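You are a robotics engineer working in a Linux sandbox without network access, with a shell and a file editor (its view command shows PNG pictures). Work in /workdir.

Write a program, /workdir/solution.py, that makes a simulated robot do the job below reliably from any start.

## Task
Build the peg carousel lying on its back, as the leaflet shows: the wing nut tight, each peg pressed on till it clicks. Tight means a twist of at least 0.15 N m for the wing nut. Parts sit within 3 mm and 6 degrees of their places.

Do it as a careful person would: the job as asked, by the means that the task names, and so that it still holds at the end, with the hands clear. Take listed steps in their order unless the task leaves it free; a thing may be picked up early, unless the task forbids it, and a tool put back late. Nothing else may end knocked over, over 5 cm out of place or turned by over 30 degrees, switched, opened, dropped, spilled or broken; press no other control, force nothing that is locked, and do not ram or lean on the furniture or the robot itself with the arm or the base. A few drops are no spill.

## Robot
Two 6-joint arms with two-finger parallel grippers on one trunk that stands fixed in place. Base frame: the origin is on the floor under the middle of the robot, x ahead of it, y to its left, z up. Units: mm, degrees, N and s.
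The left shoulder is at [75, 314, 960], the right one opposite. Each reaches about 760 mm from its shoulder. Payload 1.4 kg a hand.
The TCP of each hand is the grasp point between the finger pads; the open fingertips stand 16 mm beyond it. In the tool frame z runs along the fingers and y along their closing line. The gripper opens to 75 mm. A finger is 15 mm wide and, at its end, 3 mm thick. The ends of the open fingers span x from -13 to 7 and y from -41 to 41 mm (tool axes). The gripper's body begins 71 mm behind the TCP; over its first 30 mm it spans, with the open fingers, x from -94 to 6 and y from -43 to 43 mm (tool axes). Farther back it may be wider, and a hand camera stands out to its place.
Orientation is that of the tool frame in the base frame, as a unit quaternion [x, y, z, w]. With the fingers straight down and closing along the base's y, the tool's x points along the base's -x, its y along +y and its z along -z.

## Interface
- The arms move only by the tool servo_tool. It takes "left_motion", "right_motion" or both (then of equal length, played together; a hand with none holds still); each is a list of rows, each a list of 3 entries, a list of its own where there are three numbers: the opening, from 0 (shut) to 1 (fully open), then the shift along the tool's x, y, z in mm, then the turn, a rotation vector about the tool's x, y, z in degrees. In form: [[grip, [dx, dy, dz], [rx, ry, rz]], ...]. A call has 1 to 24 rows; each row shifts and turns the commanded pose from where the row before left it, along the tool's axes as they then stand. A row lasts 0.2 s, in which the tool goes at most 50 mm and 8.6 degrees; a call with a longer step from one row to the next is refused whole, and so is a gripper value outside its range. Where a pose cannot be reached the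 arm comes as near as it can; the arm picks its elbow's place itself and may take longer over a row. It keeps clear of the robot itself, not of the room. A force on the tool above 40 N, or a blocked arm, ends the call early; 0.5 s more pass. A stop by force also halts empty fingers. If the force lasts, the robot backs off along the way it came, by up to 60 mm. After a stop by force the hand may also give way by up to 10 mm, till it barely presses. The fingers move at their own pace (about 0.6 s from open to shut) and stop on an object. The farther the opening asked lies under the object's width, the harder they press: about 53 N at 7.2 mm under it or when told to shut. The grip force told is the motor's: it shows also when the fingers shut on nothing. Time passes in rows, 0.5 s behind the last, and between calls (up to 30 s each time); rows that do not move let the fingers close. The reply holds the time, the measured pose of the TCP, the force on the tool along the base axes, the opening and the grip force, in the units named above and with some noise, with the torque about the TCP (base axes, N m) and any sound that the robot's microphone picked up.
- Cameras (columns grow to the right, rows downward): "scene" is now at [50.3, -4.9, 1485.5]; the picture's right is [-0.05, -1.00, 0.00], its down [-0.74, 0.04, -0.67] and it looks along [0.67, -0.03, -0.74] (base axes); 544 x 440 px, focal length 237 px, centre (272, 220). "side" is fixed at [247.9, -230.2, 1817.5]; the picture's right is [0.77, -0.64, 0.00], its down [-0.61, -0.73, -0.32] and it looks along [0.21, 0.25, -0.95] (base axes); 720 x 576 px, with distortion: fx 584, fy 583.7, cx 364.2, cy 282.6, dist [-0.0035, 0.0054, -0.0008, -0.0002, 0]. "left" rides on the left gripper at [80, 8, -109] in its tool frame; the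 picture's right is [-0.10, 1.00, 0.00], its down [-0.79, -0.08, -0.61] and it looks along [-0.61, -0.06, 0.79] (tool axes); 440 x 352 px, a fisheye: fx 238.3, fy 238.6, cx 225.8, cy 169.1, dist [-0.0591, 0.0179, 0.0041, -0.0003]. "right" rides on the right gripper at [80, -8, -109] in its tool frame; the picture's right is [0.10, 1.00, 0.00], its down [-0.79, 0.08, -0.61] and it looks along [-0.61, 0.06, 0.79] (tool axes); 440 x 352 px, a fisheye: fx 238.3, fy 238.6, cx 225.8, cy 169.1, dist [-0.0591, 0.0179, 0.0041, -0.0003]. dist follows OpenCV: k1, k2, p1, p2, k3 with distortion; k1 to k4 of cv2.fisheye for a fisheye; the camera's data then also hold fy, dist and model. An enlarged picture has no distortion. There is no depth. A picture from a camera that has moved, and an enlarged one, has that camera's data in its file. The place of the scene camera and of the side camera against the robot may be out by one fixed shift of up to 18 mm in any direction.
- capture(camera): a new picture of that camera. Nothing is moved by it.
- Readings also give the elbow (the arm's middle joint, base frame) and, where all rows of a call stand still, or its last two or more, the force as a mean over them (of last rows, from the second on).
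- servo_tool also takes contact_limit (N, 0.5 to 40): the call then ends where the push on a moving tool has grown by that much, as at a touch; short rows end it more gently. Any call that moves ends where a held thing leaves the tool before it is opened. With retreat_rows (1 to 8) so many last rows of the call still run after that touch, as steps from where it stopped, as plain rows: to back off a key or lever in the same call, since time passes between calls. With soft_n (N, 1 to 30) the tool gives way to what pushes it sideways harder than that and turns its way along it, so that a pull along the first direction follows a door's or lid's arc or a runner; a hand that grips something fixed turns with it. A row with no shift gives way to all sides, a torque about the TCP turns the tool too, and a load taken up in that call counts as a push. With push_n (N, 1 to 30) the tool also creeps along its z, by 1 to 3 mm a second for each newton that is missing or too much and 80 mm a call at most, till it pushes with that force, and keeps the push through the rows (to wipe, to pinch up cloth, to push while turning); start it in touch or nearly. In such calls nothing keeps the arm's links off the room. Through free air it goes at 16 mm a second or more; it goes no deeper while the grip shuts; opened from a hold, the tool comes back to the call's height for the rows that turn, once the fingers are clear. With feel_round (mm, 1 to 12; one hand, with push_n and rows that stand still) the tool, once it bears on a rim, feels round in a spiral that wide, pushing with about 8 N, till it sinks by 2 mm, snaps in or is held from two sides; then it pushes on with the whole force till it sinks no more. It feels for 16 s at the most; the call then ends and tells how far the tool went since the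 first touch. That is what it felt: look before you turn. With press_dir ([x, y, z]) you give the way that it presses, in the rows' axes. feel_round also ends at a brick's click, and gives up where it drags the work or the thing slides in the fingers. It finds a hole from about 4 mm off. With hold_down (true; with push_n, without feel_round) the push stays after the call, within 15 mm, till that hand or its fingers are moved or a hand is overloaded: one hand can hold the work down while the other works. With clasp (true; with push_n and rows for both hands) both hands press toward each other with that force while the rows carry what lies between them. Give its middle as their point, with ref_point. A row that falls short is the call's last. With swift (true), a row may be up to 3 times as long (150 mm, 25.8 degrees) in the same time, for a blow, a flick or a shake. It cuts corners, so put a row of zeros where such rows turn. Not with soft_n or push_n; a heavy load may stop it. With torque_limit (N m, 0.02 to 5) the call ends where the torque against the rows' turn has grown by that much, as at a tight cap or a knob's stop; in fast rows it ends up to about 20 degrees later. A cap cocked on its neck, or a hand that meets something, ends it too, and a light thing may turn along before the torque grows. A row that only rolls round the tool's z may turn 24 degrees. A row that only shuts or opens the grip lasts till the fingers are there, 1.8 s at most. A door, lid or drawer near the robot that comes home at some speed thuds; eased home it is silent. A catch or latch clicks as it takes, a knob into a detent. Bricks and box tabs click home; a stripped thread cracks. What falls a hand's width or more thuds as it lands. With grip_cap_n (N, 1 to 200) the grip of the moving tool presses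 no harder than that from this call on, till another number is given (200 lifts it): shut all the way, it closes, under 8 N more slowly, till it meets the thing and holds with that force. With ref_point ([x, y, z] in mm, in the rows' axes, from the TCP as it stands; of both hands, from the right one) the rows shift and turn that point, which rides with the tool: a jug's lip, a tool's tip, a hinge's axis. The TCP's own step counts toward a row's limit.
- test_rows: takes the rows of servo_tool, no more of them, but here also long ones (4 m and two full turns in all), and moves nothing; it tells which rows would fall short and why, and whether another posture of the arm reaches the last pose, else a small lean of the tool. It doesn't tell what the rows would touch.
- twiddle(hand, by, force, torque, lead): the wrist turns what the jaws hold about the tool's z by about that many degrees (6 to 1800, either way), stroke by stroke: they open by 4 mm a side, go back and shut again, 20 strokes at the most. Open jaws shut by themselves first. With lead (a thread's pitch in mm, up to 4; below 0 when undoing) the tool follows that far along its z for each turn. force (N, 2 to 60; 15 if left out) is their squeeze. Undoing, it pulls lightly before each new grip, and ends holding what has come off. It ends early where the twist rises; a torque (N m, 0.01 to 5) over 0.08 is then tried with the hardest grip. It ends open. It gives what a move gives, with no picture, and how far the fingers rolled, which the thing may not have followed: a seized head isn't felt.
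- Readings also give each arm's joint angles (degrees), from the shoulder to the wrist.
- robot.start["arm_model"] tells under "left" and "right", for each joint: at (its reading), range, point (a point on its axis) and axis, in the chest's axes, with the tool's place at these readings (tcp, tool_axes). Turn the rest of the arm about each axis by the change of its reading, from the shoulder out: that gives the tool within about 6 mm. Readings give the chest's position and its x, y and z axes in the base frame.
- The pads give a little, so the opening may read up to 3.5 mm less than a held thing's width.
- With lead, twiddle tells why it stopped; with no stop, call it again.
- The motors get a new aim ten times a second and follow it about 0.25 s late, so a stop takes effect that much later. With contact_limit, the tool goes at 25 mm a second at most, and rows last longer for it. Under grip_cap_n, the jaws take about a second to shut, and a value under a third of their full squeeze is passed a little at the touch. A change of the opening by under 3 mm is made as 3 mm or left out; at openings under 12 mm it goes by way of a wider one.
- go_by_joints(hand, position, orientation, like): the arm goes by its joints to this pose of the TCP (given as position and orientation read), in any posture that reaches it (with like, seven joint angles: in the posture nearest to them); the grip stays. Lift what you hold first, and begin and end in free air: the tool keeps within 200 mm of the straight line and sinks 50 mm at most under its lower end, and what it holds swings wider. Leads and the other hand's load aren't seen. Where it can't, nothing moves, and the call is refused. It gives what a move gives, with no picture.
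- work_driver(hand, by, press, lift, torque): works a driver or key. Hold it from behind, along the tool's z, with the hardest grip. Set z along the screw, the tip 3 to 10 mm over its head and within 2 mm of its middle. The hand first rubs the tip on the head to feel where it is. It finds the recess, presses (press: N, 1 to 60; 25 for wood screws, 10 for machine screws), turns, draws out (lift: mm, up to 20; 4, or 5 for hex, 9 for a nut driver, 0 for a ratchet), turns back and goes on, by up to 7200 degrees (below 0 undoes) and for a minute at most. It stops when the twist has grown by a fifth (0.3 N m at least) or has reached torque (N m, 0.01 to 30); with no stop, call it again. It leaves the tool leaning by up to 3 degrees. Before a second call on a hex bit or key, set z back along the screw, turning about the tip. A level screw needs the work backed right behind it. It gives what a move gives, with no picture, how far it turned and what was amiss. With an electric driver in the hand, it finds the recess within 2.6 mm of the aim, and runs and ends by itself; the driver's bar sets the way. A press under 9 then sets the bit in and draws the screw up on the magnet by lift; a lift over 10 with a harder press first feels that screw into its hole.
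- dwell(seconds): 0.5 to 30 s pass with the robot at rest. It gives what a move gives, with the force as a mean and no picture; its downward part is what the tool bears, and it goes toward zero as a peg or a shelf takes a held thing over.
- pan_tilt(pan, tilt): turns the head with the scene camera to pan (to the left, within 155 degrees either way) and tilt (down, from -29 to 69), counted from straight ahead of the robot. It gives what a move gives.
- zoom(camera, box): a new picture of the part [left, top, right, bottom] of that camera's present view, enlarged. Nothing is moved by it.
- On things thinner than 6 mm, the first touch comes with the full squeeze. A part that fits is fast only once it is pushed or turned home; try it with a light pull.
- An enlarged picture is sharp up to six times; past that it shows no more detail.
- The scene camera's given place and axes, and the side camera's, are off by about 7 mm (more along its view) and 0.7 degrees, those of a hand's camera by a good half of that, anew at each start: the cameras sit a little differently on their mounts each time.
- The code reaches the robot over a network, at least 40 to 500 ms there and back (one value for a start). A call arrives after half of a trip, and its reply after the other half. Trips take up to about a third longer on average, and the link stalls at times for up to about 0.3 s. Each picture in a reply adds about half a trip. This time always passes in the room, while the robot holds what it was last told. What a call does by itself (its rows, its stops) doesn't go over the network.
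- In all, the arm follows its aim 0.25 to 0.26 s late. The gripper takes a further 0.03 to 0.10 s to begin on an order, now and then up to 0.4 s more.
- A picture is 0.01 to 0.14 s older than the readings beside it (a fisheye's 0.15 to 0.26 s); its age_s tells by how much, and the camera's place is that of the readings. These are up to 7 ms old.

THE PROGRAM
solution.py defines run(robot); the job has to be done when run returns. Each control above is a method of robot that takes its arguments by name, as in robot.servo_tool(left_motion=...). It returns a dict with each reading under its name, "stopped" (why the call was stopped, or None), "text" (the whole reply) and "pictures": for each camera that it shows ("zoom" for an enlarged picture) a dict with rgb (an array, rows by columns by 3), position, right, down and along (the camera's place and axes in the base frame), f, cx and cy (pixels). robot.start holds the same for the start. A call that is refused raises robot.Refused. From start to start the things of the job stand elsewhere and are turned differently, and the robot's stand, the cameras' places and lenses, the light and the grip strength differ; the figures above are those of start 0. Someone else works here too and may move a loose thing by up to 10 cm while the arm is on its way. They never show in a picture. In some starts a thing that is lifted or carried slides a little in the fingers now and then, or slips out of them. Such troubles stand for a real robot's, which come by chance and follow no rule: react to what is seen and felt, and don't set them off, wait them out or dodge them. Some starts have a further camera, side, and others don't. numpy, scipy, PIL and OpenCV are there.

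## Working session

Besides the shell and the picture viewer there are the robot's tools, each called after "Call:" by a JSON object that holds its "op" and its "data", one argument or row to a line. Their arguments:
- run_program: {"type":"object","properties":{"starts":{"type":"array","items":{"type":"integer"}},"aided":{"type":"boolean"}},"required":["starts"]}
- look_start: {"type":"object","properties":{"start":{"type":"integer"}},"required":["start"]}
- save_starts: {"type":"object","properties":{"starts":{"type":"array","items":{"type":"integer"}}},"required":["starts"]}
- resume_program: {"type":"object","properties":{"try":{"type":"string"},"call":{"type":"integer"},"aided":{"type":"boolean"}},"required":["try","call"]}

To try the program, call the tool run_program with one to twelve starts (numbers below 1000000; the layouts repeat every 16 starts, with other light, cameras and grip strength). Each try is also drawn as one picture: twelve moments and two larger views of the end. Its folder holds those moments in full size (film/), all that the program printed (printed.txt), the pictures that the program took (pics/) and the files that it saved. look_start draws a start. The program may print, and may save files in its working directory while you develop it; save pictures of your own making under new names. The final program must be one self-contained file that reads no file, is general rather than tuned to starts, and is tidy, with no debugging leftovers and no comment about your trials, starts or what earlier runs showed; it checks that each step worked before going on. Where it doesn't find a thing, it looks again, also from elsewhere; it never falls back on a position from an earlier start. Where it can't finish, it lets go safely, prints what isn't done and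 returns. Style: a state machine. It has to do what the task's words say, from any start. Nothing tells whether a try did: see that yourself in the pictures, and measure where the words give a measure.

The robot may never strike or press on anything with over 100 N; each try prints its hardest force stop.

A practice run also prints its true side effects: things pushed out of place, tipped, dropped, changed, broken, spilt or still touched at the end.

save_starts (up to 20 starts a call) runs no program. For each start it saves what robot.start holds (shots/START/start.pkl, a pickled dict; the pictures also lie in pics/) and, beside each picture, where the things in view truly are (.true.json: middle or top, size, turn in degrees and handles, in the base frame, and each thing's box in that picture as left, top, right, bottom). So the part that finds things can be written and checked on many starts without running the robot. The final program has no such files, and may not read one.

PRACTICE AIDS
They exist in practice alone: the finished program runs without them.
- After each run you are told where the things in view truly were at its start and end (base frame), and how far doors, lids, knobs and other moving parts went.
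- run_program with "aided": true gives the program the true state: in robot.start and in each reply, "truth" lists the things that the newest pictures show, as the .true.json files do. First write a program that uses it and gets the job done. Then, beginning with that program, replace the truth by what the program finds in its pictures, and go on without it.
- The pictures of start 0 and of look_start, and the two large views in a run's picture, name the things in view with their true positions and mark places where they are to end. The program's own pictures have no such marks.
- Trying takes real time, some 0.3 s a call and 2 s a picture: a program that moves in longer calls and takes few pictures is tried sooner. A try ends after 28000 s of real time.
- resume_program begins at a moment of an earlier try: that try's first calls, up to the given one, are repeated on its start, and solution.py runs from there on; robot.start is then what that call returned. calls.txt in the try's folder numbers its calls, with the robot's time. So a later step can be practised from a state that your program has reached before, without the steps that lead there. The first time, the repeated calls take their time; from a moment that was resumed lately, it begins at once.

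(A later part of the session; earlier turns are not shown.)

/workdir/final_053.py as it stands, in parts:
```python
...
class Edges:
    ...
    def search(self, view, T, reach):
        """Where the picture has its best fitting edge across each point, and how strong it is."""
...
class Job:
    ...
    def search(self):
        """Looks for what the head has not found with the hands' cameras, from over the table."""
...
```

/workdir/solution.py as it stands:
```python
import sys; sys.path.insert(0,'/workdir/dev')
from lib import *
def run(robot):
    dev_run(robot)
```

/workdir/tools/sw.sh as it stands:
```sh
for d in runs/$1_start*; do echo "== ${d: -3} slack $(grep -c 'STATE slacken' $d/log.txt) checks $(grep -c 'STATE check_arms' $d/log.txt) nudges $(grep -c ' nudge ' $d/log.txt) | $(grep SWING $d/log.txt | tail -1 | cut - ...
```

Call:
{"op": "run_program", "data": {
  "starts": [180,153,148,150],
  "aided": true
}}

```text
start 180: the program ran to its end; ended at 1665 s after 1033 calls; force stops 0; side effects: none; picture: runs/060_start180/film.png
truly, at the start (base frame, mm): carousel hub middle [621.0, -77.0, 761.0], turned -98.0 degrees; carousel arm middle [417.0, 230.0, 758.0], turned -90.0 degrees; carousel arm middle [460.0, 230.0, 758.0], turned -90.0 degrees; carousel arm middle [503.0, 230.0, 758.0], turned -90.0 degrees; carousel arm middle [546.0, 230.0, 758.0], turned -90.0 degrees; carousel arm middle [589.0, 230.0, 758.0], turned -90.0 degrees; carousel arm middle [632.0, 230.0, 758.0], turned -90.0 degrees; locking disc middle [600.0, -320.0, 749.0], turned -90.0 degrees; swivel peg middle [440.0, -295.0, 781.0], turned -90.0 degrees; swivel peg middle [440.0, -370.0, 781.0], turned -90.0 degrees; swivel peg middle [440.0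, -445.0, 781.0], turned -90.0 degrees; swivel peg middle [510.0, -295.0, 781.0], turned -90.0 degrees; swivel peg middle [510.0, -370.0, 781.0], turned -90.0 degrees; swivel peg middle [510.0, -445.0, 781.0], turned -90.0 degrees; wing nut middle [600.0, -425.0, 755.0], turned -90.0 degrees; arm tray middle [525.0, 230.0, 746.0], turned -90.0 degrees
truly, at the end (base frame, mm): carousel hub middle [468.0, -37.0, 761.0], turned -26.0 degrees; carousel arm middle [456.0, -139.0, 754.0], turned -86.0 degrees; carousel arm middle [447.0, -1.0, 754.0], turned 94.0 degrees; carousel arm middle [509.0, -31.0, 754.0], turned 34.0 degrees; carousel arm middle [514.0, -101.0, 754.0], turned -26.0 degrees; carousel arm middle [395.0, -109.0, 754.0], turned -146.0 degrees; carousel arm middle [389.0, -41.0, 754.0], turned 155.0 degrees; locking disc middle [451.0, -70.0, 763.0], turned -75.0 degrees; swivel peg middle [356.0, -135.0, 795.0], turned 36.0 degrees; swivel peg middle [548.0, -5.0, 795.0], turned 35.0 degrees; swivel peg middle [443.0, 46.0, 795.0], turned 95.0 degrees; swivel peg middle [347.0, -21.0, 795.0], turned 155.0 degrees; swivel peg middle [460.0, -185.0, 795.0], turned -85.0 degrees; swivel peg middle [556.0, -121.0, 795.0], turned -25.0 degrees; wing nut middle [452.0, -70.0, 779.0], turned 174.0 degrees; peg tray middle [523.0, -369.0, 746.0], turned -90.0 degrees
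fetch: a part is not where it was seen before
The carousel is built.
real 1659 s, cpu 155 s

start 153: the program ran to its end; ended at 1857 s after 1066 calls; force stops 0; side effects: none; picture: runs/060_start153/film.png
truly, at the start (base frame, mm): carousel hub middle [543.0, -87.0, 761.0], turned 22.0 degrees; carousel arm middle [424.0, 153.0, 758.0], turned -75.0 degrees; carousel arm middle [465.0, 165.0, 758.0], turned -75.0 degrees; carousel arm middle [507.0, 176.0, 758.0], turned -75.0 degrees; carousel arm middle [558.0, 179.0, 758.0], turned -79.0 degrees; carousel arm middle [590.0, 199.0, 758.0], turned -75.0 degrees; carousel arm middle [631.0, 211.0, 758.0], turned -75.0 degrees; locking disc middle [586.0, -301.0, 749.0], turned -86.0 degrees; swivel peg middle [424.0, -288.0, 781.0], turned -86.0 degrees; swivel peg middle [430.0, -363.0, 781.0], turned -86.0 degrees; swivel peg middle [436.0, -438.0, 781.0], turned -86.0 degrees; swivel peg middle [494.0, -283.0, 781.0], turned -86.0 degrees; swivel peg middle [500.0, -357.0, 781.0], turned -86.0 degrees; swivel peg middle [506.0, -432.0, 781.0], turned -86.0 degrees; wing nut middle [594.0, -405.0, 755.0], turned -86.0 degrees; peg tray middle [515.0, -356.0, 746.0], turned -86.0 degrees
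truly, at the end (base frame, mm): carousel hub middle [492.0, -66.0, 761.0], turned -57.0 degrees; carousel arm middle [500.0, -144.0, 754.0], turned -57.0 degrees; carousel arm middle [493.0, -24.0, 754.0], turned 63.0 degrees; carousel arm middle [531.0, -82.0, 754.0], turned 3.0 degrees; carousel arm middle [430.0, -147.0, 754.0], turned -117.0 degrees; carousel arm middle [393.0, -90.0, 754.0], turned -177.0 degrees; carousel arm middle [423.0, -29.0, 754.0], turned 124.0 degrees; locking disc middle [461.0, -86.0, 763.0], turned -66.0 degrees; swivel peg middle [515.0, 17.0, 795.0], turned -117.0 degrees; swivel peg middle [409.0, -189.0, 795.0], turned -117.0 degrees; swivel peg middle [526.0, -183.0, 795.0], turned -56.0 degrees; swivel peg middle [346.0, -93.0, 795.0], turned -176.0 degrees; swivel peg middle [578.0, -79.0, 795.0], turned 3.0 degrees; swivel peg middle [397.0, 10.0, 795.0], turned -56.0 degrees; wing nut middle [461.0, -86.0, 779.0], turned 139.0 degrees; peg tray middle [513.0, -356.0, 746.0], turned -86.0 degrees
The carousel is built.
real 1827 s, cpu 147 s

start 148: the program ran to its end; ended at 1685 s after 1077 calls; force stops 0; side effects: none; picture: runs/060_start148/film.png
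truly, at the start (base frame, mm): carousel hub middle [621.0, -77.0, 761.0], turned -98.0 degrees; carousel arm middle [417.0, 230.0, 758.0], turned -90.0 degrees; carousel arm middle [460.0, 230.0, 758.0], turned -90.0 degrees; carousel arm middle [503.0, 230.0, 758.0], turned -90.0 degrees; carousel arm middle [546.0, 230.0, 758.0], turned -90.0 degrees; carousel arm middle [589.0, 230.0, 758.0], turned -90.0 degrees; carousel arm middle [632.0, 230.0, 758.0], turned -90.0 degrees; locking disc middle [600.0, -320.0, 749.0], turned -90.0 degrees; swivel peg middle [440.0, -295.0, 781.0], turned -90.0 degrees; swivel peg middle [440.0, -370.0, 781.0], turned -90.0 degrees; swivel peg middle [440.0, -445.0, 781.0], turned -90.0 degrees; swivel peg middle [510.0, -295.0, 781.0], turned -90.0 degrees; swivel peg middle [510.0, -370.0, 781.0], turned -90.0 degrees; swivel peg middle [510.0, -445.0, 781.0], turned -90.0 degrees; wing nut middle [600.0, -425.0, 755.0], turned -90.0 degrees; arm tray middle [525.0, 230.0, 746.0], turned -90.0 degrees
truly, at the end (base frame, mm): carousel hub middle [485.0, -44.0, 761.0], turned -52.0 degrees; carousel arm middle [430.0, -131.0, 754.0], turned -112.0 degrees; carousel arm middle [482.0, -3.0, 754.0], turned 68.0 degrees; carousel arm middle [525.0, -57.0, 754.0], turned 8.0 degrees; carousel arm middle [388.0, -77.0, 754.0], turned -171.0 degrees; carousel arm middle [499.0, -121.0, 754.0], turned -52.0 degrees; carousel arm middle [413.0, -13.0, 754.0], turned 128.0 degrees; locking disc middle [456.0, -67.0, 763.0], turned -70.0 degrees; swivel peg middle [499.0, 40.0, 795.0], turned -112.0 degrees; swivel peg middle [342.0, -84.0, 795.0], turned -171.0 degrees; swivel peg middle [528.0, -158.0, 795.0], turned -51.0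 degrees; swivel peg middle [412.0, -174.0, 795.0], turned 68.0 degrees; swivel peg middle [571.0, -50.0, 795.0], turned 9.0 degrees; swivel peg middle [383.0, 24.0, 795.0], turned -52.0 degrees; wing nut middle [456.0, -67.0, 779.0], turned 150.0 degrees; peg tray middle [524.0, -369.0, 746.0], turned -90.0 degrees
fetch: a part is not where it was seen before
The carousel is built.
real 1699 s, cpu 143 s

start 150: the program ran to its end; ended at 1744 s after 1028 calls; force stops 0; side effects: none; picture: runs/060_start150/film.png
truly, at the start (base frame, mm): carousel hub middle [584.0, -132.0, 761.0], turned -67.0 degrees; carousel arm middle [415.0, 192.0, 758.0], turned -89.0 degrees; carousel arm middle [458.0, 193.0, 758.0], turned -89.0 degrees; carousel arm middle [501.0, 193.0, 758.0], turned -89.0 degrees; carousel arm middle [544.0, 194.0, 758.0], turned -89.0 degrees; carousel arm middle [587.0, 194.0, 758.0], turned -89.0 degrees; carousel arm middle [630.0, 195.0, 758.0], turned -89.0 degrees; locking disc middle [576.0, -353.0, 749.0], turned -85.0 degrees; swivel peg middle [414.0, -342.0, 781.0], turned -85.0 degrees; swivel peg middle [421.0, -417.0, 781.0], turned -85.0 degrees; swivel peg middle [427.0, -491.0, 781.0], turned -85.0 degrees; swivel peg middle [484.0, -336.0, 781.0], turned -85.0 degrees; swivel peg middle [491.0, -410.0, 781.0], turned -85.0 degrees; swivel peg middle [497.0, -485.0, 781.0], turned -85.0 degrees; wing nut middle [585.0, -457.0, 755.0], turned -85.0 degrees; peg tray middle [506.0, -409.0, 746.0], turned -85.0 degrees
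truly, at the end (base frame, mm): carousel hub middle [473.0, -78.0, 761.0], turned -21.0 degrees; carousel arm middle [471.0, -181.0, 754.0], turned -81.0 degrees; carousel arm middle [449.0, -45.0, 754.0], turned 99.0 degrees; carousel arm middle [514.0, -69.0, 754.0], turned 38.0 degrees; carousel arm middle [396.0, -87.0, 754.0], turned 158.0 degrees; carousel arm middle [524.0, -138.0, 754.0], turned -21.0 degrees; carousel arm middle [405.0, -156.0, 754.0], turned -142.0 degrees; locking disc middle [459.0, -113.0, 763.0], turned -24.0 degrees; swivel peg middle [353.0, -70.0, 795.0], turned -22.0 degrees; swivel peg middle [478.0, -227.0, 795.0], turned -81.0 degrees; swivel peg middle [568.0, -155.0, 795.0], turned -22.0 degrees; swivel peg middle [368.0, -184.0, 795.0], turned 38.0 degrees; swivel peg middle [551.0, -40.0, 795.0], turned 39.0 degrees; swivel peg middle [442.0, 2.0, 795.0], turned 98.0 degrees; wing nut middle [460.0, -113.0, 779.0], turned 179.0 degrees; peg tray middle [504.0, -408.0, 746.0], turned -85.0 degrees
fetch: a part is not where it was seen before
The carousel is built.
real 1713 s, cpu 139 s
```

```bash
cd /workdir && cp final_053.py solution.py; for d in runs/060_*; do echo == $d; grep -E "descent|TROUBLE" $d/log.txt | cut -c1-150; done | grep -E "==|TROUBLE|arm|disc" ; cat > /tmp/q2.py <<'E'
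import sys,glob,pickle,re
import numpy as np
np.set_printoptions(precision=1,suppress=True,linewidth=200)
def stats(pats):
    R={}
    for d in sorted(x for p in pats for x in glob.glob(f'/workdir/runs/{p}*')):
        try: L=open(d+'/log.txt').read().split('\n')
        except: continue
        g=None
        for i,l in enumerate(L):
            m=re.match(r'\[(\d+)\] grasp (arm|peg|disc|wing nut) (.*)',l)
            if m: g=[m.group(2),i]
            if g and ' sight ' in l: g[1]=i
            m=re.match(r'\[(\d+)\] width (.*)',l)
            if m and g:
                miss=np.array([np.fromstring(re.search(r'steer \[(.*?)\]',x).group(1),sep=' ') for x in L[g[1]:i] if 'steer' in x])
                R.setdefault(g[0],[]).append((len(miss),np.linalg.norm(miss[:,:2],axis=1).max(),np.abs(miss[:,2]).max()))
                g=None
    for k,v in R.items():
        v=np.array(v); print(k,len(v),'mean',v.mean(0),'90%',np.percentile(v,90,axis=0),'max',v.max(0))
stats(['050','051','045']); print(); stats(sys.argv[1:])
E
python /tmp/q2.py 060
```

```text
== runs/060_start148
[48] descent arm 77.67 [ 2.   0.4 -0.1] [-0.2  0.5  0. ] [ 0.   0.1 -0.1 -0.1 -0.6  0.1]
[91] descent arm 60.58 [ 0.8  0.2 -1.2] [-0.1  0.2 -0. ] [-0.   0.  -0.3  0.4 -0.5 -0.1]
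[124] descent arm 42.87 [ 2.9 -3.3 -0.9] [ 0.9  0.4 -0.7] [ 0.   0.2 -0.4  1.3 -0.7 -0. ]
[154] descent arm 88.78 [-0.2 -0.5  0. ] [ 0.1 -0.   0.2] [-0.  -0.   0.1  0.  -0.  -0. ]
[214] TROUBLE a part is not where it was seen before
[236] descent arm 66.83 [ 1.  -1.6  1.1] [0.3 0.5 0.1] [-0.1  0.2 -0.1  0.4 -0.4  0.1]
[327] descent arm 21.74 [ 1.3 -2.9  0.4] [ 1.   0.4 -0.2] [ 0.   0.4 -0.7  1.1 -0.2 -0.1]
[369] descent disc 31.95 [ 2.4 -0.7 -2.2] [-0.3  0.5  0.3] [-0.  -0.5  0.6  0.4  0.   0.1]
== runs/060_start150
[52] descent arm 87.45 [ 2.9 -0.6 -0.3] [-0.1  0.6 -0.1] [ 0.1  0.2 -0.1  0.3 -0.7  0.1]
[90] descent arm 71.63 [ 3.1 -2.9  0.5] [ 0.5  0.4 -0.2] [ 0.1  0.2  0.1  0.5 -0.4  0.1]
[125] descent arm 44.85 [-0.4 -0.3 -1. ] [0.2 0.6 0.3] [-0.1 -0.1 -0.1  0.3 -0.3  0. ]
[155] descent arm 92.21 [ 1.2 -2.9  1.5] [ 0.6  0.6 -0. ] [-0.   0.3  0.   0.4 -0.1 -0.2]
[213] descent arm 37.51 [ 0.2 -0.3 -1.5] [-0.5  1.6  0.5] [-0.1 -0.3  0.2  0.2 -0.5 -0. ]
[244] TROUBLE a part is not where it was seen before
[268] descent arm 70.98 [ 0.5 -1.4  0.8] [ 0.3 -0.2 -0.2] [-0.   0.1  0.1  0.1 -0.  -0. ]
[305] descent disc 30.97 [-0.7  0.3 -2. ] [-0.  -0.1  0.2] [-0.  -0.1 -0.3  0.4  0.   0.1]
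== runs/060_start153
[72] descent arm 73.40 [ 0.8 -0.2 -0. ] [ 0.2 -0.1 -0.1] [ 0.1 -0.1  0.1 -0.   0.  -0.2]
[110] descent arm 80.68 [ 0.4  0.6 -1.6] [-0.4 -0.  -0. ] [ 0.  -0.3  0.1  0.1 -0.4  0.1]
[144] descent arm 104.07 [ 0.5 -0.3 -0.1] [-0.2 -0.3  0. ] [-0.1 -0.   0.   0.1 -0.3 -0.1]
[178] descent arm 56.19 [ 2.2 -1.7  1.2] [0.  0.6 0.2] [-0.1  0.2  0.1  0.2 -0.4  0. ]
[241] descent arm 44.27 [ 2.7 -3.1  0.7] [ 0.4  0.7 -0.4] [-0.   0.2 -0.2  0.9 -0.4 -0.1]
[303] descent arm 32.33 [ 0.6 -1.7 -1.4] [0.1 0.7 0.3] [ 0.  -0.1 -0.2  0.9  0.2  0.1]
[384] descent disc 41.30 [ 1.6 -0.6 -2.7] [ 0.5  0.1 -0.2] [-0.  -0.3  0.   0.8 -0.2 -0. ]
== runs/060_start180
[46] descent arm 77.78 [ 2.3 -0.7 -0.4] [-0.3 -0.1 -0.4] [ 0.1  0.2 -0.2  0.4 -0.6  0. ]
[81] descent arm 60.45 [ 2.  -1.   1.1] [ 0.2  0.1 -0.1] [-0.   0.3 -0.3  0.3 -0.5 -0. ]
[113] descent arm 35.16 [ 2.2 -1.6  0.7] [ 0.3  0.5 -0.2] [ 0.   0.2 -0.1  0.4 -0.5  0.1]
[145] descent arm 88.71 [-0.3 -1.6  1.4] [ 0.4 -0.5 -0.4] [-0.1  0.2 -0.   0.2  0.  -0.1]
[208] descent arm 42.65 [ 1.4 -1.7 -0.2] [ 0.2  0.2 -0.2] [-0.  -0.2  0.4  0.  -0.4 -0.1]
[243] TROUBLE a part is not where it was seen before
[267] descent arm 28.71 [ 0.3 -1.  -1.4] [-0.1 -0.5 -0.1] [ 0.  -0.1 -0.   0.4 -0.1  0. ]
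[310] descent disc 31.10 [ 3.7 -0.2 -2.9] [-0.2  1.1  0.3] [ 0.  -0.3  0.1  1.1 -0.1  0. ]
arm 216 mean [4.7 3.3 2. ] 90% [7.  5.  3.5] max [11.   6.4  6.2]
disc 36 mean [6.8 3.  2.7] 90% [14.   4.5  4.8] max [17.   6.4  8.2]
wing nut 35 mean [4.6 3.5 2. ] 90% [6.  4.5 3.1] max [10.   5.9  4.3]
peg 210 mean [4.2 3.2 1.7] 90% [6.  4.5 2.8] max [10.   6.   4.4]

arm 24 mean [4.5 3.4 2.2] 90% [6.7 4.3 3.2] max [8.  4.7 4.1]
disc 4 mean [8.5 3.3 3. ] 90% [14.3  4.6  3.8] max [17.   4.7  4. ]
wing nut 4 mean [5.2 2.9 3.8] 90% [5.7 3.1 5.1] max [6.  3.2 5.5]
peg 24 mean [3.6 3.  2. ] 90% [5.  4.5 3.2] max [6.  5.3 3.4]
```

```bash
cd /workdir && bash tools/sw.sh 060; cat /tmp/chk.py; python tools/build.py && cp final.py solution.py && cp final.py final_061.py && cp -r src src_bak061 && diff final_053.py solution.py
```

```text
== 148 slack 1 checks 2 nudges 6 |    0   0   0  -0   1   0  | [1077] swings [-0.6 -0.   0.  -0.8 -0.6  0.4]
[214] TROUBLE a part is not where it was seen before
== 150 slack 1 checks 2 nudges 6 |   -0  -1   0  -0  -1  -1  | [1028] swings [ 0.1 -0.1 -0.1  0.7 -0.4 -0.3]
[244] TROUBLE a part is not where it was seen before
== 153 slack 1 checks 2 nudges 5 |   -0   0   0  -0   0   1  | [1066] swings [-0.5  0.1  0.3 -0.4 -0.1  0.8]
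== 180 slack 1 checks 2 nudges 5 |   -0   0  -0  -0   0   1  | [1033] swings [ 0.  -0.3 -0.6 -0.3  0.4  1. ]
[243] TROUBLE a part is not where it was seen before
import numpy as np,sys
def check(name,hub,arms,disc,pegs,nut):
    hx,hy,hyaw=hub; h=lambda a:np.array([np.cos(np.radians(a)),np.sin(np.radians(a))])
    c=np.array([hx,hy])-37*h(hyaw+90)
    def dev(p,r):
        return min((np.linalg.norm(np.array(p[:2])-c-r*h(hyaw+60*k)),k) for k in range(6))
    A=[dev(a,69.75) for a in arms]; P=[dev(p,117-1) for p in pegs]
    ang=max(abs((a[2]-hyaw+30)%60-30) for a in arms)
    print(name,'arms %.1f mm %d deg'%(max(A)[0],ang),'pegs %.1f mm'%max(P)[0],'disc %.1f nut %.1f'%(np.linalg.norm(disc-c),np.linalg.norm(nut[:2]-c)),'slots',len({k for _,k in A}),len({k for _,k in P}),'nut yaw',(nut[2]-hyaw)%180)
for line in open(sys.argv[1]):
    name,rest=line.split(':'); v=[np.array(x.split(),float) for x in rest.split(';')]
    check(name,v[0],v[1:7],v[7],v[8:14],v[14])
/workdir/final.py 2019 lines; long: []
undefined []
unused [] attrs []
545a546
> FINE_JOINTS = [1, 3, 4]
583a585,595
>     def reaching(self, q, place):
>         """These joint angles, with shoulder and wrist alone turned so that the TCP comes to this place."""
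>         for _ in range(3):
>             miss = place - self.forward(q)[:3, 3]
>             q = q + np.linalg.solve(self.levers(q, (0, 0, 0))[:3, FINE_JOINTS], miss) @ np.eye(6)[FINE_JOINTS]
>         return q
> 
>     def short_of(self, T, distance):
>         """The pose backed off from T with the elbow kept, whose moving makes an outstretched arm swing wide."""
>         return self.forward(self.reaching(self.inverse(T), backed_off(T, distance)[:3, 3]))
> 
706c718
<             lower, step[3], step[4] = np.linalg.solve(levers[:, [1, 3, 4]], miss - levers @ step)
---
>             lower, step[3], step[4] = np.linalg.solve(levers[:, FINE_JOINTS], miss - levers @ step)
983,984c995,997
<     lies then. `entry` is the part's height over its seat when it first touches the pin or stud;
<     `lookout` higher, it does not hide that seat from the hand's camera."""
---
>     lies then; a rolled hand goes in less deep, as one finger hangs lower. `entry` is the part's
>     height over its seat when it first touches the pin or stud; `lookout` higher, it does not hide
>     that seat from the hand's camera."""
993c1006,1007
<         self.grasps = [[pose(pinch, tool_turn(yaw, pitch, r)) @ pose((0, 0, -depth)) for r in (roll, 0)]
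---
>         self.grasps = [[backed_off(pose(pinch, tool_turn(yaw, pitch, r)), depth + max(0, abs(roll) - 6) / 4)
>                         for r in (roll, 0)]
1048c1062,1063
< TRUNK_FRONT, TRUNK_TOP, NARROW_PLAY = 165.0, 863.0, 9.0
---
> TRUNK_FRONT, TRUNK_TOP = 165.0, 863.0
> NARROW_PLAY, ROOMY_PLAY = 9.0, 22.0
1113c1128
<     Where room is short the fingers open less, and at worst they slip in past what lies low."""
---
>     The fingers open wide where they can, less where room is short, and at worst slip in past what lies low."""
1120a1136,1137
>             roomy = np.clip(kind.width + ROOMY_PLAY, opening, FULL_OPENING)
>             opening = roomy if clearance(part.T @ grasp, roomy, points) > 4 else opening
1464,1467c1481,1485
<         hand.move(hand.line(backed_off(grasp, 15)), pace=0.2)
<         hand.steer(backed_off(grasp, 15), 2.0)
<         hand.move(hand.line(grasp), pace=0.12)
<         self.take(kind, grasp)
---
>         hand.move(hand.line(hand.chain.short_of(grasp, 17)), pace=0.2)
>         hand.steer(hand.chain.short_of(grasp, 17), 2.0)
>         joints = hand.chain.reaching(hand.joints, grasp[:3, 3])
>         hand.move([joints], pace=0.12)
>         self.take(kind, hand.chain.forward(joints))
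1496,1497c1514,1516
<         hand.move(hand.line(backed_off(part.T @ grasp, 50), backed_off(part.T @ grasp, 28)), pace=0.5)
<         hand.steer(backed_off(part.T @ grasp, 28), 5.0)
---
>         near = hand.chain.short_of(part.T @ grasp, 28)
>         hand.move(hand.line(backed_off(part.T @ grasp, 50), near), pace=0.5)
>         hand.steer(near, 5.0)
```

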